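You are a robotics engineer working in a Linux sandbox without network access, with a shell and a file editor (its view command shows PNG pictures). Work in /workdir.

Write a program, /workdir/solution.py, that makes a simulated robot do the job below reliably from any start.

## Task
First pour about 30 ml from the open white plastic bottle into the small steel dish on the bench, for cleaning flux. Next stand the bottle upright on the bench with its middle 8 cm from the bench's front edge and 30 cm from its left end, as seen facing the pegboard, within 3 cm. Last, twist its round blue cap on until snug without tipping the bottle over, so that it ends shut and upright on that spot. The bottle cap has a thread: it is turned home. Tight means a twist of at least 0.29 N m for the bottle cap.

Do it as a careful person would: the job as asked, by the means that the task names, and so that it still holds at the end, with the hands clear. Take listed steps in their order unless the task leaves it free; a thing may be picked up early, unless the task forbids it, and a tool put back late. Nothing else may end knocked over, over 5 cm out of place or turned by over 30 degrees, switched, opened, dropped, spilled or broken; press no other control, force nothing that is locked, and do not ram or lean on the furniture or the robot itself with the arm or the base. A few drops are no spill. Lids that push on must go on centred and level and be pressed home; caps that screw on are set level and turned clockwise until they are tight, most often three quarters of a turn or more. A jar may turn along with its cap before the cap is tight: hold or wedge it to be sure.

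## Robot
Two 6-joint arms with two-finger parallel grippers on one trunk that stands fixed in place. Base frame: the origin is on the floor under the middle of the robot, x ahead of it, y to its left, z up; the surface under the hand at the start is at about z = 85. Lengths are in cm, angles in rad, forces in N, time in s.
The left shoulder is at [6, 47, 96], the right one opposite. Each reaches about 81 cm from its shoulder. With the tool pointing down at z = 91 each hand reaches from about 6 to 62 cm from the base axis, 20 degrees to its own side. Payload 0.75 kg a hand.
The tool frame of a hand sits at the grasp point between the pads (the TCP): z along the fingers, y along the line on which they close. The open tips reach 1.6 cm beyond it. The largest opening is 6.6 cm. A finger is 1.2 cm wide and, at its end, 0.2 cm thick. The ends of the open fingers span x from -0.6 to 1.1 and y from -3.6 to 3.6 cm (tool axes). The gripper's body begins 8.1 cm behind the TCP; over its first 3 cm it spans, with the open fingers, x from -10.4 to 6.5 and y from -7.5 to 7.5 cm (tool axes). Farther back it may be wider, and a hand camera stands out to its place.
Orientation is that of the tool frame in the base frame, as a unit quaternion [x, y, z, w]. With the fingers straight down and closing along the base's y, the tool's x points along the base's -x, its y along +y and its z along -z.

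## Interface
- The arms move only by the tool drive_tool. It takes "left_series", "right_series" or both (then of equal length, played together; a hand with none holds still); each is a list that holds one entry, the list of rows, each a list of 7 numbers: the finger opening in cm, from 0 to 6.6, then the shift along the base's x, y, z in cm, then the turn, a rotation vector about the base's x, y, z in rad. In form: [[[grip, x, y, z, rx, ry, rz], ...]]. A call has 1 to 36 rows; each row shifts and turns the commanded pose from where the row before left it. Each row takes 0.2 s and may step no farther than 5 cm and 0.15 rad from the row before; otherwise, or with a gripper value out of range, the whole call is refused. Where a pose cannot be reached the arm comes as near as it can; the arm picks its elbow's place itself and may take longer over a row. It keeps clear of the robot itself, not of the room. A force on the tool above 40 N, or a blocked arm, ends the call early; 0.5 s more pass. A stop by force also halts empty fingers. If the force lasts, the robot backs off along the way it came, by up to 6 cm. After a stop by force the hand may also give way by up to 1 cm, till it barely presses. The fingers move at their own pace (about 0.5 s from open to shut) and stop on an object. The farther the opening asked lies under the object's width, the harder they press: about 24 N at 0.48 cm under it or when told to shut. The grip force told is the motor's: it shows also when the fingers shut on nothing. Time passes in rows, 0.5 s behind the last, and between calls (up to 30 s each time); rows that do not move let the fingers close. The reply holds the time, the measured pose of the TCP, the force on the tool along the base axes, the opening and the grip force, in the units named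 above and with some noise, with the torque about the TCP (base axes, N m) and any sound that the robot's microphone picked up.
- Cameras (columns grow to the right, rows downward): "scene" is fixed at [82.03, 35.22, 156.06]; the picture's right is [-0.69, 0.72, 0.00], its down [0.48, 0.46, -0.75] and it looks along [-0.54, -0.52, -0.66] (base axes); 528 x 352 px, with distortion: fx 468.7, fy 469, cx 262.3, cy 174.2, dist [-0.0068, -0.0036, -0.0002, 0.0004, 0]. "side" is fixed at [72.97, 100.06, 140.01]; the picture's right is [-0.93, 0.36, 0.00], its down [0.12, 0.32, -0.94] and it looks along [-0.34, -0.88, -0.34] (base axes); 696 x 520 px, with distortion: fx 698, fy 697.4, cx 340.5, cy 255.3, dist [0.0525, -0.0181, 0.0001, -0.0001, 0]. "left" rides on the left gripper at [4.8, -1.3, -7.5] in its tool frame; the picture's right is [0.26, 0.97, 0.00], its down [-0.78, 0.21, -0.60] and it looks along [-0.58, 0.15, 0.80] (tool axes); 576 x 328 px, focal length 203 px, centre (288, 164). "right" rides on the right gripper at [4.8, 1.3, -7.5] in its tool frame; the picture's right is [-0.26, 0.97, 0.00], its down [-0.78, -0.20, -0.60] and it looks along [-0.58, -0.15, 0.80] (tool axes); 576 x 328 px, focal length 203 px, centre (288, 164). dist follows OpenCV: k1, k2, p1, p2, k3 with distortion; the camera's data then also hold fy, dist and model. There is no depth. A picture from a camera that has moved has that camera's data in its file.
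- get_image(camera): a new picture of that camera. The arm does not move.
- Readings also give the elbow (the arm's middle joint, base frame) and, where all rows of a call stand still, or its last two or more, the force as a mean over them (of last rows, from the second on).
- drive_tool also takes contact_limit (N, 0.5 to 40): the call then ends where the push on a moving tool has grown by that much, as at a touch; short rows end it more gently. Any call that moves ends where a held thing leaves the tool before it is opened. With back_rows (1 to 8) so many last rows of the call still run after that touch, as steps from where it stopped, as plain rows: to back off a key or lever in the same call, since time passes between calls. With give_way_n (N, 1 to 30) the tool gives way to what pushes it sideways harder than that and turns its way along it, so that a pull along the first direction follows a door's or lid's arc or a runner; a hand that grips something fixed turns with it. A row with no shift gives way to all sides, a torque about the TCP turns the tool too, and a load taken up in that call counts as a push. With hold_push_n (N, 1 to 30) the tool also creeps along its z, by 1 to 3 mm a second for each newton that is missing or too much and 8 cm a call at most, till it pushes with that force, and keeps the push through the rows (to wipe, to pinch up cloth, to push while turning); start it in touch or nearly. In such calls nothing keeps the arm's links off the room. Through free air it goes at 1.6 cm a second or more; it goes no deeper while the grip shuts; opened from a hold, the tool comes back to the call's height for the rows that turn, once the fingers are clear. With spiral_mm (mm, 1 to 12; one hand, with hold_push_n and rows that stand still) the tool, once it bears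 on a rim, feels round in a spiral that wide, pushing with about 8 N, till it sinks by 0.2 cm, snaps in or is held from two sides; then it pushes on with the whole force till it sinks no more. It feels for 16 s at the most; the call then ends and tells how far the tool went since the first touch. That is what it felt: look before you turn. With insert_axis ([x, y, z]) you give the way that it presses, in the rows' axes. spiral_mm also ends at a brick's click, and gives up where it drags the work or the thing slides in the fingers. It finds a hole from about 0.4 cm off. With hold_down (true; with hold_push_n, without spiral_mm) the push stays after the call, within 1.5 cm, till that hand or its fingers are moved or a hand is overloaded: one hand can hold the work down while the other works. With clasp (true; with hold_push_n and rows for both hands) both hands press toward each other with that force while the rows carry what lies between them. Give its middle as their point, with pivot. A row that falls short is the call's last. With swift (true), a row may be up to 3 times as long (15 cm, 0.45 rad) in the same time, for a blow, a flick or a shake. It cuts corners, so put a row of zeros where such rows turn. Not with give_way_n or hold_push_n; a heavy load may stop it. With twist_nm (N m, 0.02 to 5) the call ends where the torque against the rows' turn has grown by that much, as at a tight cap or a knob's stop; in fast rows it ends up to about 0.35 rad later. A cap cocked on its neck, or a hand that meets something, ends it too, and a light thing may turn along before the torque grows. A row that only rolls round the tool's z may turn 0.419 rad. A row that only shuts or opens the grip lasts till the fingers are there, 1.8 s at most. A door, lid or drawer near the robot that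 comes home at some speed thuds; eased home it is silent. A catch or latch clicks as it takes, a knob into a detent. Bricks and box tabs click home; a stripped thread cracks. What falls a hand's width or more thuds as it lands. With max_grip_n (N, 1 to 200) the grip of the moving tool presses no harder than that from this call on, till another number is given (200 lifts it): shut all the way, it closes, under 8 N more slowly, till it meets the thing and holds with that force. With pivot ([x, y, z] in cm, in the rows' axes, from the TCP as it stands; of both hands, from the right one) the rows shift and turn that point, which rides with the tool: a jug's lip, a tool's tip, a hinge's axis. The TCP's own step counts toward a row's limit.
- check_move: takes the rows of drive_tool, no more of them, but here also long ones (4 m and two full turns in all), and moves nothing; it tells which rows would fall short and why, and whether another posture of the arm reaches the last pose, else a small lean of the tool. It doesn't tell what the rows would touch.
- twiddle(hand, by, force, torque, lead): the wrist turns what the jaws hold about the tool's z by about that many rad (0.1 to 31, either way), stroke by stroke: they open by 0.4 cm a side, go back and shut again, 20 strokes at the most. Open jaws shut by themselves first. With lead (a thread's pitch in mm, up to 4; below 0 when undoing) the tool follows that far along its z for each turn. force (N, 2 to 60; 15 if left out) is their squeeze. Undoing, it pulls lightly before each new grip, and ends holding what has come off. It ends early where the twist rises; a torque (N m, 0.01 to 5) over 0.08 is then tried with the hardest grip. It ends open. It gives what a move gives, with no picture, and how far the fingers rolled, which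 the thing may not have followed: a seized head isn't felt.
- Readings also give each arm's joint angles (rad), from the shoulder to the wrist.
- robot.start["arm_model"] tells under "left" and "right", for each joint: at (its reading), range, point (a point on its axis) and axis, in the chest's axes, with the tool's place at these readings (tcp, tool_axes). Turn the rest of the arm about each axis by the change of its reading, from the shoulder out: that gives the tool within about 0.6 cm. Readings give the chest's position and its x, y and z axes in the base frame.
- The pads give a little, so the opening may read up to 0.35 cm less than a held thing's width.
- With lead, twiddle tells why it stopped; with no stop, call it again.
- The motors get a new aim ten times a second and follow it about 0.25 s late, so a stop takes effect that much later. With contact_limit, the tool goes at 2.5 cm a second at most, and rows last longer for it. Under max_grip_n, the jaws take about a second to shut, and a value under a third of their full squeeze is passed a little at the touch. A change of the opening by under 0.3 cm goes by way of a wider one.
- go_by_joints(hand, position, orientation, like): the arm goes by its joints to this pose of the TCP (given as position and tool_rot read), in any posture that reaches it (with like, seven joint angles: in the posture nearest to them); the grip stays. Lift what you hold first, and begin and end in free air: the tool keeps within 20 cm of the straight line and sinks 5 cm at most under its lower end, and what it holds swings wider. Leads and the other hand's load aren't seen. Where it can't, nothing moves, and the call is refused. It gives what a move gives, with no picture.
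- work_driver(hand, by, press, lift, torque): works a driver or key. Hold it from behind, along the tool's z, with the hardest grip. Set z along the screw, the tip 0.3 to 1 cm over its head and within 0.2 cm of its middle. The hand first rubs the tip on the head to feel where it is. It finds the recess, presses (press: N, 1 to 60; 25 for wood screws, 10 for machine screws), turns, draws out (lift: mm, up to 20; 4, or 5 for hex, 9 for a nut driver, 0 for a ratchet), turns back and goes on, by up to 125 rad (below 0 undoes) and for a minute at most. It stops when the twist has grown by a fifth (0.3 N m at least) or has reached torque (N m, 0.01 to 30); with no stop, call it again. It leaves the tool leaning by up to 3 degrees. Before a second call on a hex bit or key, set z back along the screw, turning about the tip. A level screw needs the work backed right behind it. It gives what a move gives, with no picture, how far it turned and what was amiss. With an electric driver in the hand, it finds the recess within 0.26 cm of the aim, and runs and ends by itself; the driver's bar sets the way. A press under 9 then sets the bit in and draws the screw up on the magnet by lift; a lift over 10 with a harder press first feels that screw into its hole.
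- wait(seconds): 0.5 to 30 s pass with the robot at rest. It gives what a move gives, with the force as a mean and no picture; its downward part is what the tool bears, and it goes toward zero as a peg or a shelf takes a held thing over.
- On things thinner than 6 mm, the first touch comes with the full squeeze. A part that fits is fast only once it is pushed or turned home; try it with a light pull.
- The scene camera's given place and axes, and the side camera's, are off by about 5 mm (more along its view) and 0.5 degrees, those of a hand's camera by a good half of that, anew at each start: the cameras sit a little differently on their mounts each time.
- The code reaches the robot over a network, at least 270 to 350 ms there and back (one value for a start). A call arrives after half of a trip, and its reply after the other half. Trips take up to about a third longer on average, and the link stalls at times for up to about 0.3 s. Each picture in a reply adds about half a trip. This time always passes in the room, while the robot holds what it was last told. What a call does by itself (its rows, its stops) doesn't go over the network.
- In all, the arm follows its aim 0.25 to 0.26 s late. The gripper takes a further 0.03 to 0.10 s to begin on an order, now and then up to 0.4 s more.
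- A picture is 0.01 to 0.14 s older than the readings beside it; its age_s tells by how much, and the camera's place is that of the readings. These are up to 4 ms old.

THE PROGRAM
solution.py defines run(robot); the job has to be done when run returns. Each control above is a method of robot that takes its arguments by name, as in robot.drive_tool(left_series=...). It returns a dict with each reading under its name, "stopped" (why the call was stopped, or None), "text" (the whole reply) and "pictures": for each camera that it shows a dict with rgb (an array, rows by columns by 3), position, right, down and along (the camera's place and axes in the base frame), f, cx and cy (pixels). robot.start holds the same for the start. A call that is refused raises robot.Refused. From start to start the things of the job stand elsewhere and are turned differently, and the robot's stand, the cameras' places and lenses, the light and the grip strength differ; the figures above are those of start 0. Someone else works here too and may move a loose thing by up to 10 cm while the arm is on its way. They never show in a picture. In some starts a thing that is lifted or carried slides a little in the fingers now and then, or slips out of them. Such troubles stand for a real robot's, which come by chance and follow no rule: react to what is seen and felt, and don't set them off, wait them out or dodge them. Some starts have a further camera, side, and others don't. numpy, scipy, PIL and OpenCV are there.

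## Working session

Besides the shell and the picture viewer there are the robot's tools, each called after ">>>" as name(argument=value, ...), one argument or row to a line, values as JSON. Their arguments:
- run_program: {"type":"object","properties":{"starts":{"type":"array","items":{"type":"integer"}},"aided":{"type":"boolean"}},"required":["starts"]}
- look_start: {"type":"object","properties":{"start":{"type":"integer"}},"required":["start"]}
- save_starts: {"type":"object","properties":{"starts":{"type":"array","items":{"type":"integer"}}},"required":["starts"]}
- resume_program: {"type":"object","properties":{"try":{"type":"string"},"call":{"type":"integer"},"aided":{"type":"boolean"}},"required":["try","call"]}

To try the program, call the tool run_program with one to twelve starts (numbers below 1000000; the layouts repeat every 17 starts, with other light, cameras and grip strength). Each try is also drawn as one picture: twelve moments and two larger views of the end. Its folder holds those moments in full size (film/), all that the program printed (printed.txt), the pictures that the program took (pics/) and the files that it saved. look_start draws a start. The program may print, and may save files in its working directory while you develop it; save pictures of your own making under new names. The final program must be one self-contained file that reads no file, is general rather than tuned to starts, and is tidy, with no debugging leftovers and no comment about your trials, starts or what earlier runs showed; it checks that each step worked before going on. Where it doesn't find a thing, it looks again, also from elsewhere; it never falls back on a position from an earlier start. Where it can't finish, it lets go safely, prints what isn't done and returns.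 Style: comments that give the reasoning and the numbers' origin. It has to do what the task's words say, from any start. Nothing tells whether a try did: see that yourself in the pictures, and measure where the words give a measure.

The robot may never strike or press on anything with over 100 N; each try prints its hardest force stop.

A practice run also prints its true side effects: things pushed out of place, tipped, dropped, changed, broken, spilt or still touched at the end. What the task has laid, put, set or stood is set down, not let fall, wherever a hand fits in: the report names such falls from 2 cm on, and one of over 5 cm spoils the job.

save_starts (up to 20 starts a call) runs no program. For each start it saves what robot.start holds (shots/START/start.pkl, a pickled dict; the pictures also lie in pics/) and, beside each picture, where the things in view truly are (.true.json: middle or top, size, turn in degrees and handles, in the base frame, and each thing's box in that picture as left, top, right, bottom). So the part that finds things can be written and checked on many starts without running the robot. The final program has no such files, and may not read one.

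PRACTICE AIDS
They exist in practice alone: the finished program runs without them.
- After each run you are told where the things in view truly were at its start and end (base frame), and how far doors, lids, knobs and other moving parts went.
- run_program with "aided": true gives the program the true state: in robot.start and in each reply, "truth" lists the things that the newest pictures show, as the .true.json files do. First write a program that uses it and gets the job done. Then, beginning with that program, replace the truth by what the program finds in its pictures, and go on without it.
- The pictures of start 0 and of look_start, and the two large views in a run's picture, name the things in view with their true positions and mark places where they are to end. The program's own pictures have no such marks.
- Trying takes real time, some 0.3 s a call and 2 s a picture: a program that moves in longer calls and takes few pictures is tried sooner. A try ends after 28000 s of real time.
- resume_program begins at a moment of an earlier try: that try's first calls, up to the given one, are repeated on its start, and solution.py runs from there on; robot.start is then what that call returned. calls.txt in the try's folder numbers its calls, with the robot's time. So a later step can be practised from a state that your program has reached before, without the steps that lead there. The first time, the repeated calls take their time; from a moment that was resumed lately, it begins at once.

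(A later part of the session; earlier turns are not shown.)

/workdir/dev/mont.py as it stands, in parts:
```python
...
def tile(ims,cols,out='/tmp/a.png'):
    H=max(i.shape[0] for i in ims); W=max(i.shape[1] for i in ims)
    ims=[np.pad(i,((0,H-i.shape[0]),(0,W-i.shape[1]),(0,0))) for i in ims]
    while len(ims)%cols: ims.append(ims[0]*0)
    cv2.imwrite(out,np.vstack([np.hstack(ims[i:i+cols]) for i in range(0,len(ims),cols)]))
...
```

View /tmp/a.png

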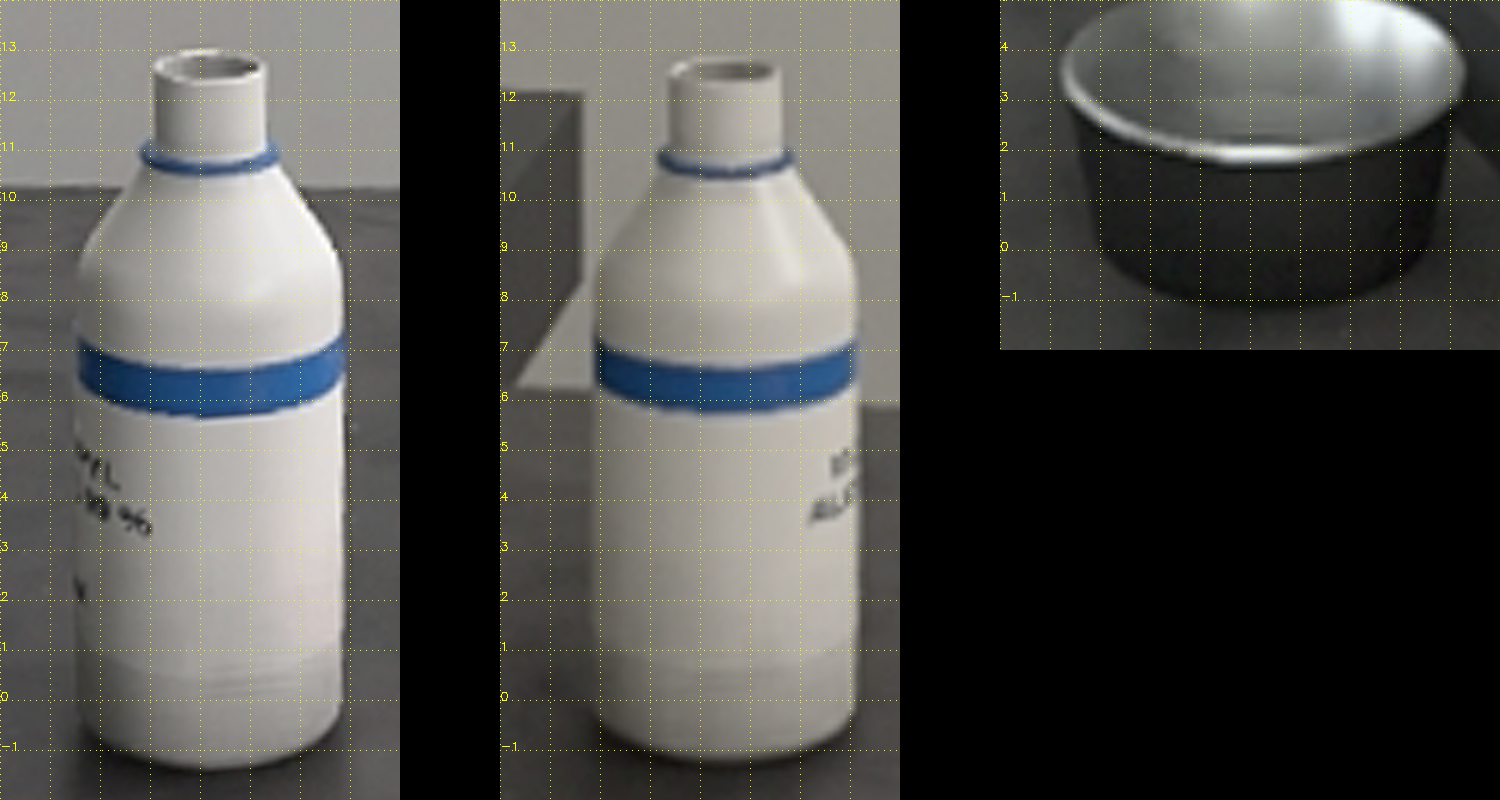

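View /tmp/b.png

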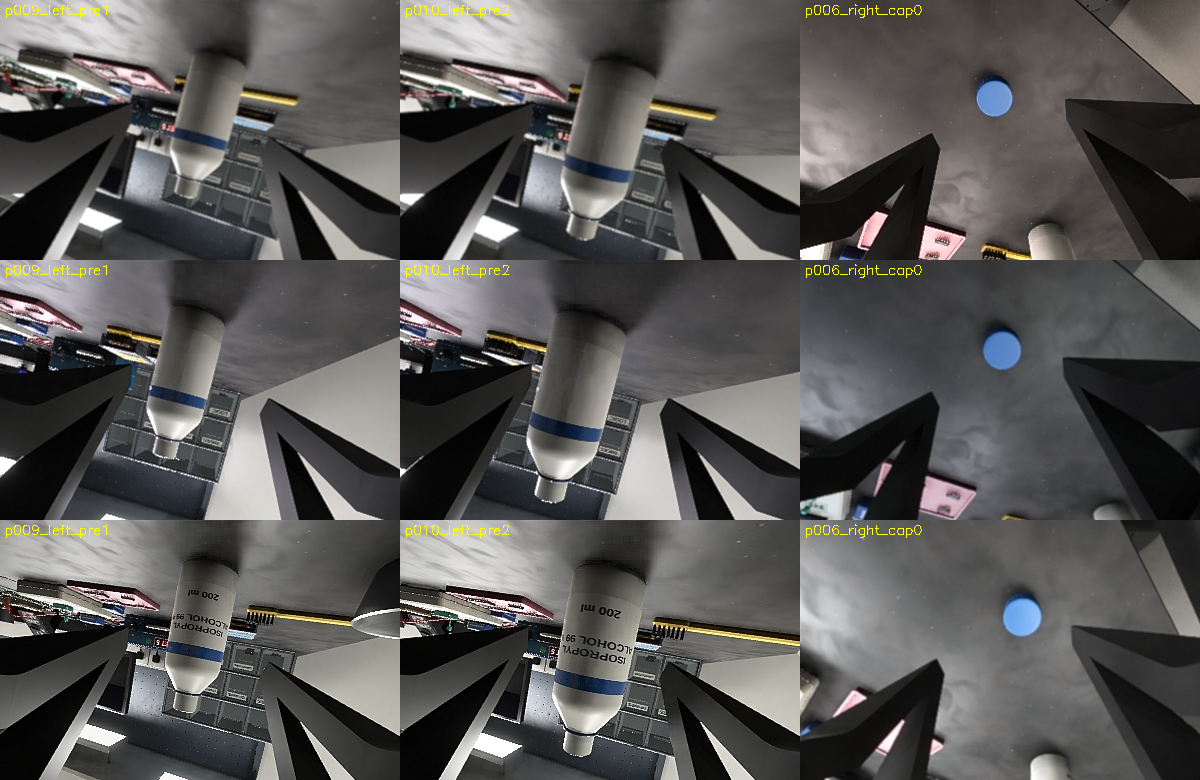

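```bash
cd /workdir && ls -la . dev runs && cat dev/a_head.py dev/b_arm.py dev/rig_dev.py
```

```text
.:
total 52
drwxr-xr-x  7 agent agent  4096 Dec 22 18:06 .
drwxr-xr-x 22 root  root   4096 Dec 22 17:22 ..
drwxr-xr-x  2 agent agent  4096 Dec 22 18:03 dev
drwxr-xr-x  2 agent agent  4096 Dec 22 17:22 pics
-rw-r--r--  1 agent agent  1781 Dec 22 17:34 pnp.py
drwxr-xr-x 18 agent agent  4096 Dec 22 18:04 runs
drwxr-xr-x 39 agent agent  4096 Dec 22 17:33 shots
-rw-r--r--  1 agent agent 10832 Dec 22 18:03 solution.py
drwxr-xr-x  3 agent agent  4096 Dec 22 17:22 start0
-rw-r--r--  1 agent agent   801 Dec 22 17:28 tab.py

dev:
total 56
drwxr-xr-x 2 agent agent 4096 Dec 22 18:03 .
drwxr-xr-x 7 agent agent 4096 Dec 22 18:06 ..
-rw-r--r-- 1 agent agent 1434 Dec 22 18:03 a_head.py
-rw-r--r-- 1 agent agent 7311 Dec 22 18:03 b_arm.py
-rw-r--r-- 1 agent agent 1940 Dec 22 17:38 e1.py
-rw-r--r-- 1 agent agent 1111 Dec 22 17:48 e2.py
-rw-r--r-- 1 agent agent  871 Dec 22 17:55 e3.py
-rw-r--r-- 1 agent agent 1060 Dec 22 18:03 e4.py
-rw-r--r-- 1 agent agent 1459 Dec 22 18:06 fric.py
-rw-r--r-- 1 agent agent 4610 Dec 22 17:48 lib0.py
-rw-r--r-- 1 agent agent 1054 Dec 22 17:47 mont.py
-rw-r--r-- 1 agent agent 1027 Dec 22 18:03 rig_dev.py

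runs:
total 72
drwxr-xr-x 18 agent agent 4096 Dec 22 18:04 .
drwxr-xr-x  7 agent agent 4096 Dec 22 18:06 ..
drwxr-xr-x  4 agent agent 4096 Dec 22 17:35 003_start0
drwxr-xr-x  4 agent agent 4096 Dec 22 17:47 004_start0
drwxr-xr-x  4 agent agent 4096 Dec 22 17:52 005_start1
drwxr-xr-x  4 agent agent 4096 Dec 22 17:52 005_start10
drwxr-xr-x  4 agent agent 4096 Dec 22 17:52 005_start17
drwxr-xr-x  4 agent agent 4096 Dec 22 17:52 005_start5
drwxr-xr-x  4 agent agent 4096 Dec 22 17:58 006_start13
drwxr-xr-x  4 agent agent 4096 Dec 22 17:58 006_start14
drwxr-xr-x  4 agent agent 4096 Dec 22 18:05 007_start0
drwxr-xr-x  4 agent agent 4096 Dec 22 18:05 007_start12
drwxr-xr-x  4 agent agent 4096 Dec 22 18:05 007_start14
drwxr-xr-x  4 agent agent 4096 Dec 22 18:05 007_start16
drwxr-xr-x  4 agent agent 4096 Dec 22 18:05 007_start2
drwxr-xr-x  4 agent agent 4096 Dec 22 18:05 007_start6
drwxr-xr-x  4 agent agent 4096 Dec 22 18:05 007_start8
drwxr-xr-x  4 agent agent 4096 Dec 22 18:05 007_start9
"""Pour 30 ml from the bottle into the dish, stand the bottle on its spot, and screw its cap on."""
import cv2
import numpy as np
from scipy.spatial.transform import Rotation

UP = np.array([0.0, 0.0, 1.0])
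BENCH_Z = 85.0
DEG = np.pi / 180


class Trouble(Exception):
    """A step did not work, and trying again did not help."""


def unit(v):
    return np.asarray(v, float) / np.linalg.norm(v)


def turn(vector):
    return cv2.Rodrigues(np.asarray(vector, float))[0]


def turn_of(matrix):
    return Rotation.from_matrix(matrix).as_rotvec()


def turn_between(a, b):
    """The smallest turn that takes the direction a to b."""
    axis = np.cross(a, b)
    size = np.linalg.norm(axis)
    return turn(axis / size * np.arctan2(size, a @ b)) if size > 1e-9 else np.eye(3)


def angle_between(a, b):
    return np.arctan2(np.linalg.norm(np.cross(a, b)), a @ b)


def heading(azimuth):
    return np.array([np.cos(azimuth), np.sin(azimuth), 0.0])


def aim(azimuth, pitch):
    """Tool axes with the fingers towards `azimuth`, `pitch` below level, closing level."""
    ahead = heading(azimuth)
    z = ahead * np.cos(pitch) - UP * np.sin(pitch)
    x = -ahead * np.sin(pitch) - UP * np.cos(pitch)
    return np.column_stack([x, np.cross(z, x), z])


def eased(steps):
    """Fractions from 0 to 1 that start and end gently; the longest step is 1.5 / steps."""
    t = np.linspace(0, 1, steps + 1)
    return t * t * (3 - 2 * t)


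# ---------------------------------------------------------------- arms

JOINTS = [0, 1, 3, 4, 5, 6]        # the readings list a seventh joint that never moves
# Dry friction leaves each joint a dead band (rad, full width; measured by slow sweeps to and fro).
DEAD_BAND = np.array([0.005, 0.040, 0.010, 0.006, 0.012, 0.006])
# Joint ranges, less a margin. The wrist's bend stays above 0.25 rad: a straight wrist is
# singular, and the arm stalls there.
JOINT_LOW = np.array([-2.9, -1.7, 0.32, -2.85, 0.25, -2.9])
JOINT_HIGH = np.array([2.9, 1.15, 2.9, 2.85, 2.12, 2.9])
BENT = np.array([0, 0.4, 1.4, 0, 0, 0])    # a posture with both links pointing forward, to solve from
OPEN = 6.6


class Arm:
    """One arm: its kinematics, and moves that make up for the joints' dead bands."""

    def __init__(self, rig, side):
        self.rig, self.side = rig, side
        start = rig.robot.start
        model = start["arm_model"][side]
        chest = np.array(start["chest position"])
        self.at = np.array(model["at"])[JOINTS]
        self.points = np.array(model["point"])[JOINTS] + chest
        self.axes = np.array([unit(a) for a in np.array(model["axis"])[JOINTS]])
        self.tcp = np.array(model["tcp"]) + chest
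        self.tool = Rotation.from_matrix(np.array(model["tool_axes"]).T).as_matrix()
        self.shoulder = self.points[1]
        self.bent = self.chain(BENT)
        self.lead = np.zeros(6)    # how far each joint's aim lies ahead of it, within its dead band
        self.grip = OPEN

    def reading(self, name):
        return np.array(self.rig.last[f"{self.side}_{name}"])

    @property
    def joints(self):
        return self.reading("joint angles")[JOINTS]

    @property
    def pose(self):
        return self.reading("position"), Rotation.from_quat(self.reading("tool_rot")).as_matrix()

    def azimuth_to(self, point):
        return np.arctan2(point[1] - self.shoulder[1], point[0] - self.shoulder[0])

    def chain(self, q):
        """TCP, tool axes, and each joint's point and axis at the joint angles q."""
        rot, shift, points, axes = np.eye(3), np.zeros(3), [], []
        for point, axis, angle in zip(self.points, self.axes, q - self.at):
            points.append(rot @ point + shift)
            axes.append(rot @ axis)
            step = turn(axis * angle)
            shift = shift + rot @ (point - step @ point)
            rot = rot @ step
        return rot @ self.tcp + shift, rot @ self.tool, points, axes

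    def solve(self, place, rot):
        """Joint angles for a tool pose (elbow up, wrist bent forward), or None if out of reach."""
        tcp0, rot0, points, axes = self.bent
        upper, fore = points[2] - points[1], points[4] - points[2]
        a, b = np.linalg.norm(upper), np.linalg.norm(fore)
        wrist = place - rot @ rot0.T @ (tcp0 - points[4]) - self.shoulder
        reach = np.linalg.norm(wrist)
        if not 10 < reach < a + b:
            return None

        def rise(v):
            return np.arctan2(v[2], np.hypot(v[0], v[1]))

        q = np.zeros(6)
        q[0] = axes[0][2] * (np.arctan2(wrist[1], wrist[0]) - np.arctan2(fore[1], fore[0]))
        q[1] = rise(upper) - rise(wrist) - np.arccos((a * a + reach ** 2 - b * b) / (2 * a * reach))
        q[2] = rise(fore) - rise(wrist) + np.arccos((b * b + reach ** 2 - a * a) / (2 * b * reach)) - q[1]
        q += BENT
        rest = rot0 @ self.chain(q)[1].T @ rot @ rot0.T
        basis = np.column_stack([axes[3], axes[4], np.cross(axes[3], axes[4])])
        q[3:] = Rotation.from_matrix(basis.T @ rest @ basis).as_euler("XYX")
        return q if np.all((q > JOINT_LOW) & (q < JOINT_HIGH)) else None

    def drive(self, rows, **options):
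        """Play rows of [x, y, z, rx, ry, rz]; tells why the arm stopped early, or None."""
        rows = [[float(self.grip)] + [float(v) for v in row] for row in rows]
        for first in range(0, len(rows), 36):
            reply = self.rig.call("drive_tool", **{self.side + "_series": [rows[first:first + 36]]}, **options)
            if reply["stopped"]:
                return reply["stopped"]
        return None

    def follow(self, path, **options):
        """Follow joint angles, one set a row. A joint that turns back is first led across its dead band."""
        half = DEAD_BAND / 2
        lead = self.lead
        poses = [self.chain(path[0] + lead)[:2]]
        for before, after in zip(path, path[1:]):
            # Tenfold, so that a move of 4 mrad, a little over the joints' scatter, crosses the widest band.
            lead = np.clip(lead + 10 * (after - before), -half, half)
            poses.append(self.chain(after + lead)[:2])
        rows = []
        for (p0, r0), (p1, r1) in zip(poses, poses[1:]):
            row = np.r_[p1 - p0, turn_of(r1 @ r0.T)]
            parts = int(max(np.linalg.norm(row[:3]) / 4.8, np.linalg.norm(row[3:]) / 0.145)) + 1
            rows += [row / parts] * parts
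        stopped = self.drive(rows, **options)
        self.lead = np.zeros(6) if stopped else np.clip(lead + path[-1] - self.joints, -half, half)
        return stopped

    def track(self, poses, **options):
        """Follow tool poses, the first of which is the present one."""
        path = [self.solve(*pose) for pose in poses[1:]]
        if any(q is None for q in path):
            raise Trouble(f"the {self.side} arm cannot reach {np.round(poses[-1][0], 1)}")
        # The model and the readings differ by a hair, so the path starts from the model's own solution.
        first = self.solve(*poses[0])
        return self.follow([self.joints if first is None else first] + path, **options)

    def line(self, place, rot, step=2.5, step_turn=0.08, **options):
        """Move straight, by at most `step` cm and `step_turn` rad a row."""
        p0, r0 = self.pose
        spin = turn_of(rot @ r0.T)
        rows = 1.5 * max(np.linalg.norm(place - p0) / step, np.linalg.norm(spin) / step_turn)
        return self.track([(p0 + (place - p0) * t, turn(spin * t) @ r0) for t in eased(int(rows) + 1)], **options)

    def swing(self, place, rot, step=3.5, step_turn=0.12):
        """Move through free air by the joints, which keeps the wrist from its straight posture."""
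        q0, q1 = self.joints, self.solve(place, rot)
        if q1 is None:
            raise Trouble(f"the {self.side} arm cannot reach {np.round(place, 1)}")
        poses = [self.chain(q0 + (q1 - q0) * t) for t in np.linspace(0, 1, 11)]
        rows = 15 * max(max(np.linalg.norm(b[0] - a[0]) / step, np.linalg.norm(turn_of(b[1] @ a[1].T)) / step_turn)
                        for a, b in zip(poses, poses[1:]))
        return self.follow([q0 + (q1 - q0) * t for t in eased(int(rows) + 1)])

    def settle(self, place, rot, within=0.2, tries=4, **options):
        """Move straight, then take up what the soft joints left."""
        for _ in range(tries):
            p, r = self.pose
            if np.linalg.norm(place - p) < within and np.linalg.norm(turn_of(rot @ r.T)) < within / 20:
                break
            stopped = self.line(place, rot, **options)
            if stopped:
                return stopped
        return None

    def jaws(self, opening, **options):
        self.grip = opening
        self.drive([np.zeros(6)] * 2, **options)
        return float(self.reading("opening"))


import pickle
class Rig:
    def __init__(s,robot):
        s.robot=robot; s.last=robot.start; s.n=0; s.log=[]
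        s.left,s.right=Arm(s,'left'),Arm(s,'right')
    def call(s,name,**kw):
        s.last=getattr(s.robot,name)(**kw)
        r={k:v for k,v in s.last.items() if k!='pictures'}; s.log.append((name,kw,r))
        x={k:v for k,v in r.items() if k not in s.robot.start and 'allow' not in k and 'mean force' not in k}
        if r['stopped'] or x: print('  !',name,r['stopped'],x)
        return s.last
    def pic(s,cam,tag=''):
        r=s.robot.get_image(camera=cam); p=r['pictures'][cam]
        pickle.dump(dict(pic=p,cam=cam,truth=r.get('truth'),r={k:v for k,v in s.last.items() if k not in('pictures','truth','text')}),open(f'p{s.n:03d}_{cam}_{tag}.pkl','wb')); s.n+=1
        return p
    def thing(s,name):
        for t in s.last.get('truth') or []:
            if t['name']==name: return t
    def dump(s): pickle.dump(({k:v for k,v in s.robot.start.items() if k!='pictures'},s.log),open('log.pkl','wb'))
```

```bash
cd /workdir; cat dev/mont.py; cat dev/e4.py
```

```text
import sys,pickle,cv2,numpy as np,glob,os
def mont(files,cols,scale=1,out='/tmp/a.png',crop=None):
    ims=[]
    for f in files:
        im=pickle.load(open(f,'rb'))['pic']['rgb'][:,:,::-1] if f.endswith('pkl') else cv2.imread(f)
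        if crop: im=im[crop[1]:crop[3],crop[0]:crop[2]]
        im=cv2.resize(im,None,fx=scale,fy=scale,interpolation=cv2.INTER_CUBIC if scale>=1 else cv2.INTER_AREA)
        cv2.putText(im,os.path.basename(f)[:-4],(4,14),0,.45,(0,255,255),1); ims.append(im)
    tile(ims,cols,out)
def tile(ims,cols,out='/tmp/a.png'):
    H=max(i.shape[0] for i in ims); W=max(i.shape[1] for i in ims)
    ims=[np.pad(i,((0,H-i.shape[0]),(0,W-i.shape[1]),(0,0))) for i in ims]
    while len(ims)%cols: ims.append(ims[0]*0)
    cv2.imwrite(out,np.vstack([np.hstack(ims[i:i+cols]) for i in range(0,len(ims),cols)]))
if __name__=='__main__':
    a=sys.argv[1:]; crop=None
    if a[2].startswith('crop='): crop=list(map(int,a[2][5:].split(','))); a.pop(2)
    mont(a[2:],int(a[0]),float(a[1]),crop=crop,out=os.environ.get('OUT','/tmp/a.png'))
def run(robot):
    g=Rig(robot); L,R=g.left,g.right
    b=np.array(g.thing('alcohol bottle')['centre']); d=np.array(g.thing('steel dish')['centre']); c=np.array(g.thing('bottle cap')['centre'])
    def go(A,p,Rm,sw=True):
        p=np.array(p,float)
        (A.swing if sw else A.line)(p,Rm); print('err',(A.pose[0]-p).round(2),(turn_of(A.pose[1]@Rm.T)/DEG).round(1))
    go(R,[25,-16,113],aim(0.2,92*DEG)); go(L,[24,20,113],aim(-0.2,92*DEG))
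    for cam in robot.start['pictures']: g.pic(cam,'s1')
    go(R,[36,-12,113],aim(0.2,90*DEG)); go(L,[36,16,113],aim(-0.2,90*DEG))
    g.pic('left','s2'); g.pic('right','s2')
    go(L,[24,30,112],aim(-0.5,85*DEG))
    az=R.azimuth_to(c)
    for roll in (0,1.5,-1.5):
        go(R,[c[0],c[1],94],aim(az+roll,90*DEG)); g.pic('right','cap%d'%roll)
    go(R,[25,-28,110],aim(0.6,85*DEG))
    az=L.azimuth_to(b)+30*DEG; a=heading(az); G=np.array([b[0],b[1],91.5]); Rm=aim(az,28*DEG)
    go(L,G-a*11+UP*12,Rm); go(L,G-a*10+UP*3,Rm,False); g.pic('left','pre1'); go(L,G-a*6+UP*1,Rm,False); g.pic('left','pre2')
    g.dump()
```

View /workdir/start0/pics/000_scene.png

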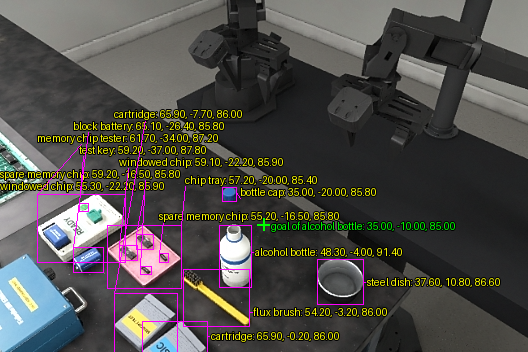

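```bash
cd /workdir && cat dev/lib0.py; cat dev/e1.py; cat tab.py; python3 tab.py | head -40; cat shots/0/pics/*scene.true.json | head -c 3000
```

```text
import numpy as np, cv2, pickle
from scipy.spatial.transform import Rotation as Rot
UP=np.array([0,0,1.])
def unit(v): v=np.asarray(v,float); return v/np.linalg.norm(v)
def rotm(v): return Rot.from_rotvec(v).as_matrix()
def rotv(R): return Rot.from_matrix(R).as_rotvec()
J=[0,1,3,4,5,6]
class Kin:
    def __init__(s,start,side):
        m=start['arm_model'][side]; c=np.array(start['chest position'])
        s.at=np.array(m['at'])[J]; s.rng=np.array(m['range'])[J]
        s.pt=np.array(m['point'])[J]+c; s.ax=np.array([unit(a) for a in np.array(m['axis'])[J]])
        s.p0=np.array(m['tcp'])+c; s.R0=Rot.from_matrix(np.array(m['tool_axes']).T).as_matrix()
        s.shoulder=s.pt[1]
    def fk(s,q,full=False):
        R=np.eye(3); t=np.zeros(3); P=[];A=[]
        for i in range(6):
            P.append(R@s.pt[i]+t); A.append(R@s.ax[i])
            Q=rotm(s.ax[i]*(q[i]-s.at[i])); t=t+R@(s.pt[i]-Q@s.pt[i]); R=R@Q
        if full: return R@s.p0+t,R@s.R0,np.array(P),np.array(A)
        return R@s.p0+t,R@s.R0
    def ik(s,p,R,q):
        q=np.array(q,float)
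        for i in range(100):
            pp,RR,P,A=s.fk(q,True)
            e=np.r_[(p-pp)/20,rotv(R@RR.T)]
            if np.linalg.norm(e)<1e-4: break
            Jm=np.vstack([np.cross(A,pp-P).T/20,A.T])
            d=np.linalg.solve(Jm.T@Jm+1e-3*np.eye(6),Jm.T@e)
            q=np.clip(q+d*min(1,.3/np.abs(d).max()),s.rng[:,0],s.rng[:,1])
        return q,np.linalg.norm(e)
def aim(az,pitch,roll=0):
    a=np.array([np.cos(az),np.sin(az),0]); z=a*np.cos(pitch)-UP*np.sin(pitch); x=-(a*np.sin(pitch)+UP*np.cos(pitch))
    return np.column_stack([x,np.cross(z,x),z])@rotm([0,0,roll])
class Rig:
    def __init__(s,robot,start=None):
        s.robot=robot; s.r=robot.start; st=start or robot.start
        s.kin={h:Kin(st,h) for h in('left','right')}; s.grip={h:6.6 for h in s.kin}; s.n=0; s.log=[]
    def pose(s,h): return np.array(s.r[h+'_position']),Rot.from_quat(s.r[h+'_tool_rot']).as_matrix()
    def q(s,h): return np.array(s.r[h+'_joint angles'])[J]
    def az(s,h,p): d=np.array(p)[:2]-s.kin[h].shoulder[:2]; return np.arctan2(d[1],d[0])
    def drive(s,h,rows,**kw):
        for i in range(0,len(rows),36):
            s.r=s.robot.drive_tool(**{h+'_series':[[[float(v) for v in r] for r in rows[i:i+36]]]},**kw)
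            s.log.append((h,rows[i:i+36],kw,{k:v for k,v in s.r.items() if k not in('pictures','text')}))
            if s.r['stopped']: print('STOP',h,s.r['stopped']); break
        return s.r['stopped']
    def rows(s,h,poses):
        return [[s.grip[h],*(b[0]-a[0]),*rotv(b[1]@a[1].T)] for a,b in zip(poses,poses[1:])]
    def line(s,h,p,R,v=2.5,w=.08,**kw):
        p0,R0=s.pose(h); d=rotv(R@R0.T)
        n=int(max(1,np.ceil(1.5*max(np.linalg.norm(p-p0)/v,np.linalg.norm(d)/w))))
        t=np.linspace(0,1,n+1); t=t*t*(3-2*t)
        return s.drive(h,s.rows(h,[(p0+(p-p0)*k,rotm(d*k)@R0) for k in t]),**kw)
    def joint(s,h,p,R,v=3.,w=.1,seed=None):
        k=s.kin[h]; q0=s.q(h)
        if seed is None: seed=q0.copy(); seed[3]=0; seed[5]=0; seed[0]=q0[0]
        q1,e=k.ik(p,R,seed)
        if e>.01: print('IK fail',h,p,e)
        P=[k.fk(q0+(q1-q0)*t) for t in np.linspace(0,1,11)]
        L=max(max(np.linalg.norm(b[0]-a[0])/v,np.linalg.norm(rotv(b[1]@a[1].T))/w) for a,b in zip(P,P[1:]))*10
        t=np.linspace(0,1,int(np.ceil(1.5*L))+2); t=t*t*(3-2*t)
        return s.drive(h,s.rows(h,[k.fk(q0+(q1-q0)*x) for x in t]))
    def settle(s,h,p,R,n=2,tol=.2):
        for i in range(n):
            p0,R0=s.pose(h)
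            if np.linalg.norm(p-p0)<tol and np.linalg.norm(rotv(R@R0.T))<.01: break
            s.line(h,p,R)
    def jaws(s,h,g,**kw):
        s.grip[h]=g; return s.drive(h,[[g,0,0,0,0,0,0]]*2,**kw)
    def pic(s,cam,tag=''):
        r=s.robot.get_image(camera=cam); p=r['pictures'][cam]
        s.truth=r.get('truth'); 
        pickle.dump(dict(pic=p,cam=cam,truth=s.truth,r={k:v for k,v in s.r.items() if k not in('pictures','truth','text')}),open(f'p{s.n:03d}_{cam}_{tag}.pkl','wb')); s.n+=1
        return p
    def thing(s,name):
        for t in s.r.get('truth') or []:
            if t['name']==name: return t
    def say(s,tag,h,*names):
        p,R=s.pose(h)
        print(f"{s.r['time_s']:.0f}s",tag,h,p.round(2),'pitch %.1f'%np.degrees(np.arctan2(-R[2,2],-R[2,0])),'q',s.q(h).round(2),'F',s.r[h+'_wrist_force'],'open',s.r[h+'_opening'],s.r[h+'_finger_force'],[{k:v for k,v in (s.thing(n) or {}).items() if k not in('name','size')} for n in names],s.r.get('sound',''))
    def dump(s): pickle.dump(({k:v for k,v in s.robot.start.items() if k!='pictures'},s.log),open('log.pkl','wb'))
def run(robot):
    g=Rig(robot); B='alcohol bottle'
    b=np.array(g.thing(B)['centre']); d=np.array(g.thing('steel dish')['centre'])
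    p=np.array([25,-30,110.]); g.joint('right',p,aim(g.az('right',p),np.pi/2))
    phi=np.radians(25); az=g.az('left',b); a=np.array([np.cos(az),np.sin(az),0]); R=aim(az,phi)
    G=np.array([b[0],b[1],91.3])
    g.joint('left',G-a*10+UP*12,R); g.say('hi','left'); g.pic('left','hi')
    g.line('left',G-a*8+UP*1,R); g.settle('left',G-a*8+UP,R); g.say('pre','left'); g.pic('left','pre'); g.pic('side','pre')
    g.line('left',G-a*4,R); g.settle('left',G-a*4,R); g.say('pre2','left'); g.pic('left','pre2')
    g.line('left',G,R,v=1); g.settle('left',G,R); g.say('at','left',B); g.pic('left','at')
    g.jaws('left',0); g.say('shut','left',B); g.pic('left','shut'); g.pic('side','shut')
    g.line('left',G+UP*5,R); g.say('lift','left',B); g.pic('left','lift')
    az=g.az('left',d); a=np.array([np.cos(az),np.sin(az),0])
    def pose(t,h):
        ax=UP*np.cos(t)+a*np.sin(t); lip=ax*6.5+1.1*(a*np.cos(t)-UP*np.sin(t))
        return np.array([d[0],d[1],85+h])-a*1-lip,aim(az,phi+t)
    g.joint('left',*pose(np.radians(20),16),v=1.5,w=.05); g.say('over','left',B)
    g.joint('left',*pose(np.radians(45),9),v=1.5,w=.05); g.say('45','left',B)
    # the right camera looks on from 20 cm
    ar=g.az('right',d); v=np.array([np.cos(ar),np.sin(ar),0])
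    g.joint('right',np.array([d[0],d[1],101.])-v*17,aim(ar,np.radians(70))); g.say('view','right')
    g.pic('right','45'); g.pic('left','45'); g.pic('side','45')
    for t in range(50,101,5):
        g.line('left',*pose(np.radians(t),7.5 if t<60 else 6.5),w=.03); g.r=robot.wait(seconds=2); g.say(str(t),'left',B,'steel dish'); g.pic('right',str(t))
        if t%10==0: g.pic('left',str(t)); g.pic('side',str(t))
    print(g.r['text'])
    g.line('left',*pose(np.radians(55),9)); g.pic('right','end'); g.pic('scene','end'); g.say('end','left',B,'steel dish')
import pickle, json, glob, sys, numpy as np
for s in map(int,sys.argv[1:]):
    d=pickle.load(open(f'shots/{s}/start.pkl','rb'))
    T={}
    for f in glob.glob(f'shots/{s}/pics/*.true.json'):
        for t in json.load(open(f))['things']:
            T.setdefault(t['name'],t)
    g=lambda n:(T[n].get('centre',T[n].get('top')),T[n]['size'],T[n]['yaw']) if n in T else None
    print(s,list(d['pictures']),'L',d['left_position'],'R',d['right_position'],'chest',d['chest position'])
    for n in ['alcohol bottle','steel dish','bottle cap','bench left end','flux brush']: print('    ',n,g(n))
    print('    scene',d['pictures']['scene']['position'],d['pictures']['scene']['along'],d['pictures']['scene']['f'],d['pictures']['scene']['rgb'].shape, 'side', d['pictures'].get('side',{}).get('position'))
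{"time_s": 0.0, "things": [{"name": "alcohol bottle", "centre": [48.3, -4.0, 91.4], "size": [5.2, 5.2, 12.8], "yaw": 78.0, "tilt": 0, "foot_top_z": [85.0, 97.8], "box": [219, 225, 251, 287]}, {"name": "steel dish", "centre": [37.6, 10.8, 86.6], "size": [8.0, 7.8, 3.3], "yaw": -155.0, "tilt": 0, "foot_top_z": [85.0, 88.3], "box": [317, 259, 363, 304]}, {"name": "bench left end", "top": [46.0, 0.0, 85.0], "size": [34.0, 26.0], "yaw": -90.0}, {"name": "bottle cap", "centre": [35.0, -20.0, 85.8], "size": [2.8, 2.8, 1.6], "yaw": -90.0, "tilt": 0, "foot_top_z": [85.0, 86.6], "box": [222, 187, 236, 201]}, {"name": "spare memory chip", "centre": [55.2, -16.5, 85.8], "size": [2.0, 0.8, 0.7], "yaw": -95.0, "tilt": 0, "foot_top_z": [85.5, 86.2], "box": [159, 253, 168, 262]}, {"name": "windowed chip", "centre": [55.3, -22.2, 85.9], "size": [3.7, 1.5, 0.7], "yaw": -92.0, "tilt": 0, "foot_top_z": [85.5, 86.2], "box": [136, 234, 153, 249]}, {"name": "flux brush", "centre": [54.2, -3.2, 86.0], "size": [15.0, 1.8, 2.0], "yaw": -86.0, "tilt": 0, "foot_top_z": [85.0, 87.0], "box": [183, 269, 249, 326]}, {"name": "chip tray", "centre": [57.2, -20.0, 85.4], "size": [12.0, 8.4, 0.9], "yaw": -90.0, "tilt": 0, "foot_top_z": [85.0, 85.9], "box": [107, 225, 181, 288]}, {"name": "tester socket lever", "centre": [58.5, -31.1, 90.1], "moves": "turns", "axis": [0.0, -1.0, 0.0], "pivot": [58.5, -31.1, 88.3], "now": 0.0, "shut_open": [0.0, 85.0]}, {"name": "spare memory chip", "centre": [59.2, -16.5, 85.8], "size": [2.0, 0.8, 0.7], "yaw": -86.0, "tilt": 0, "foot_top_z": [85.5, 86.2], "box": [140, 266, 151, 274]}, {"name": "windowed chip", "centre": [59.1, -22.2, 85.9], "size": [3.7, 1.5, 0.7], "yaw": -87.0, "tilt": 0, "foot_top_z": [85.5, 86.2], "box": [119, 245, 137, 260]}, {"name": "test key", "centre":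 [59.2, -37.0, 87.8], "handles": [[59.2, -37.0, 87.9]], "moves": "slides", "axis": [0.0, 0.0, -1.0], "now": -0.0, "shut_open": [0.0, 0.2], "box": [79, 203, 88, 211]}, {"name": "memory chip tester", "centre": [61.7, -34.0, 87.2], "size": [10.0, 13.5, 4.4], "yaw": -90.0, "tilt": 0, "foot_top_z": [85.0, 89.4], "box": [37, 194, 125, 262]}, {"name": "block battery", "centre": [65.1, -26.4, 85.8], "size": [4.5, 2.6, 1.7], "yaw": -6.0, "tilt": 0, "foot_top_z": [85.0, 86.7], "box": [73, 247, 103, 272]}, {"name": "cartridge", "centre": [65.9, -7.7, 86.0], "size": [6.5, 2.1, 6.8], "yaw": -85.0, "tilt": 90, "foot_top_z": [85.0, 87.1], "box": [114, 293, 177, 352]}, {"name": "cartridge", "centre": [65.9, -0.2, 86.0], "size": [6.5, 2.1, 6.8], "yaw": -93.0, "tilt": 90, "foot_top_z": [85.0, 87.1], "box": [142, 321, 207, 353]}]}
```

```bash
cd /workdir && ls runs/007_start0/*.pkl && python3 dev/mont.py 3 0.9 runs/007_start{0,6,9}/p*cap0.pkl runs/007_start{0,6,9}/p*pre2.pkl runs/005_start{1,5,10}/p*lift.pkl
```

```text
runs/007_start0/log.pkl
runs/007_start0/p000_scene_s1.pkl
runs/007_start0/p001_right_s1.pkl
runs/007_start0/p002_left_s1.pkl
runs/007_start0/p003_side_s1.pkl
runs/007_start0/p004_left_s2.pkl
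runs/007_start0/p005_right_s2.pkl
runs/007_start0/p006_right_cap0.pkl
runs/007_start0/p007_right_cap1.pkl
runs/007_start0/p008_right_cap-1.pkl
runs/007_start0/p009_left_pre1.pkl
runs/007_start0/p010_left_pre2.pkl
```

View /tmp/a.png

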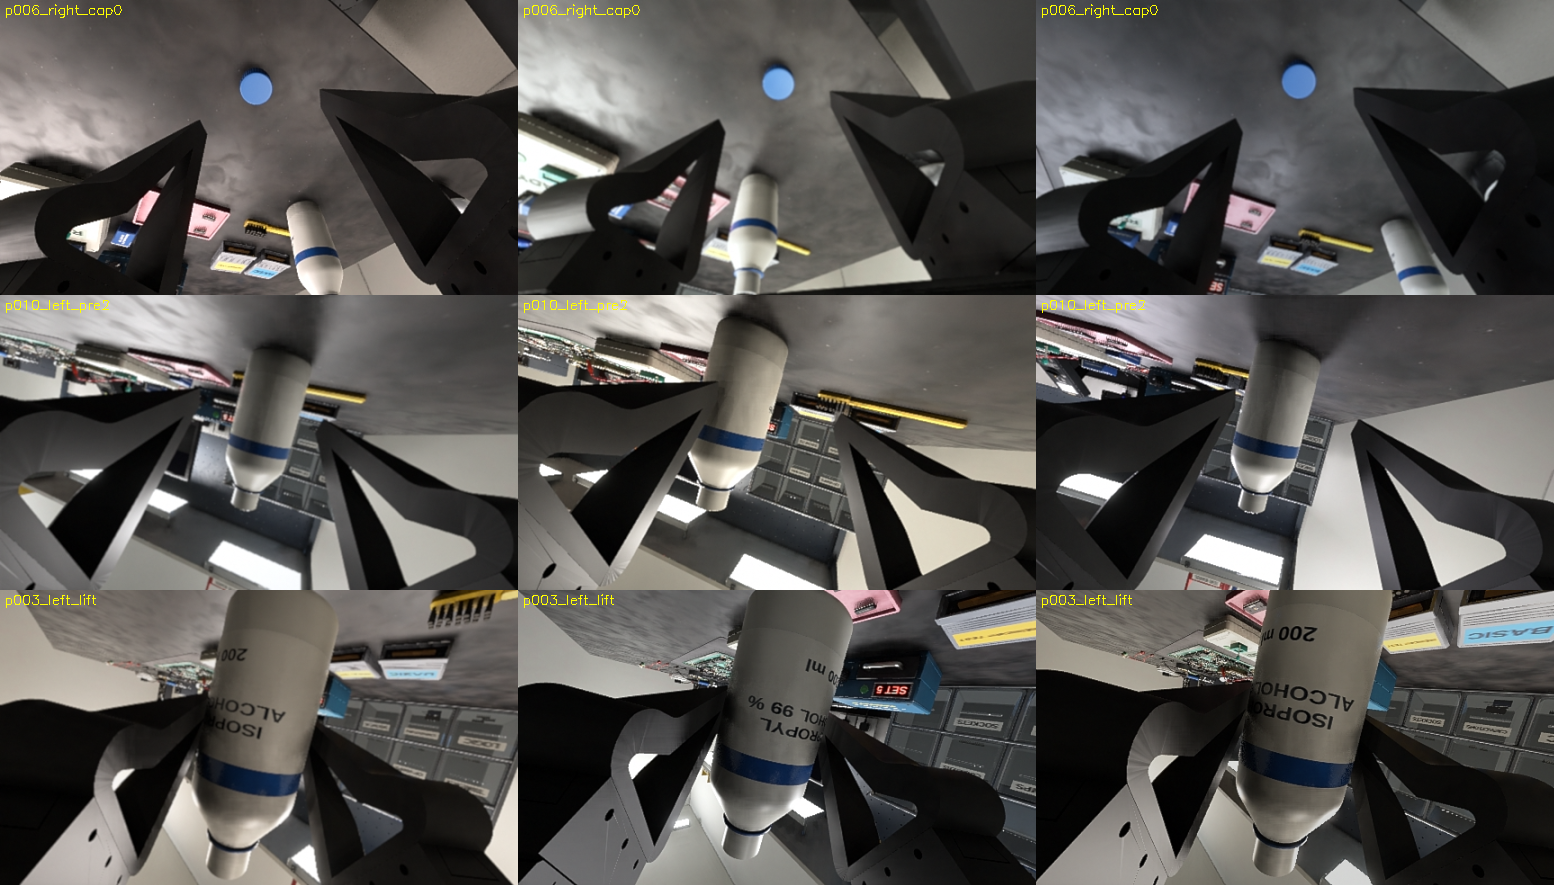

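```bash
cd /workdir && cat > dev/c_view.py <<'EOF'
# ---------------------------------------------------------------- pictures


class View:
    """A picture, freed of distortion, with the pose of its camera."""

    def __init__(self, picture):
        self.focal = np.array([picture["f"], picture.get("fy", picture["f"])])
        self.centre = np.array([picture["cx"], picture["cy"]]) - 0.5
        self.eye = np.array(picture["position"], float)
        self.axes = Rotation.from_matrix([picture[name] for name in ("right", "down", "along")]).as_matrix()
        self.rgb = np.asarray(picture["rgb"], np.float32)
        if "dist" in picture:
            lens = np.array([[self.focal[0], 0, self.centre[0]], [0, self.focal[1], self.centre[1]], [0, 0, 1]])
            self.rgb = cv2.undistort(self.rgb, lens, np.array(picture["dist"], float))

    def project(self, points):
        local = (points - self.eye) @ self.axes.T
        return local[..., :2] / np.maximum(local[..., 2:], 0.1) * self.focal + self.centre


def sample(image, pixels):
    """The image's values at these pixels (any shape, column and row last); nan outside."""
    flat = np.asarray(pixels, np.float32).reshape(-1, 2)
    padded = np.resize(flat, (len(flat) // 1024 + 1, 1024, 2))     # remap takes no long strips
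    values = cv2.remap(image, padded, None, cv2.INTER_LINEAR, borderValue=(np.nan,) * 4)
    return values.reshape(-1, *image.shape[2:])[:len(flat)].reshape(pixels.shape[:-1] + image.shape[2:])
EOF
cat > dev/data.py <<'EOF'
import pickle,glob,json,numpy as np
def start(s):
    d=pickle.load(open(f'/workdir/shots/{s}/start.pkl','rb')); T={}
    for f in glob.glob(f'/workdir/shots/{s}/pics/*.true.json'):
        for t in json.load(open(f))['things']: T.setdefault(t['name'],t)
    return d,T
def load(*parts):
    g={}
    exec('\n'.join(open(f'/workdir/dev/{p}.py').read() for p in parts),g); return g
EOF
cat > /tmp/t.py <<'EOF'
import sys; sys.path.insert(0,'/workdir/dev')
from data import *; from mont import tile
globals().update(load('a_head','c_view'))
ims=[]
for cam in ('scene',):
  for s in range(18):
    d,T=start(s); v=View(d['pictures'][cam])
    y,x=np.meshgrid(np.arange(48,-40,-1/3),np.arange(60,8,-1/3))
    im=np.nan_to_num(sample(v.rgb,v.project(np.stack([x,y,x*0+85],-1))))
    im=(255*(im/255)**.6).astype(np.uint8)[:,:,::-1].copy(); cv2.putText(im,str(s),(2,12),0,.4,(0,255,255)); ims.append(im)
tile(ims,5)
EOF
python3 /tmp/t.py
```

```text
(no output)
```

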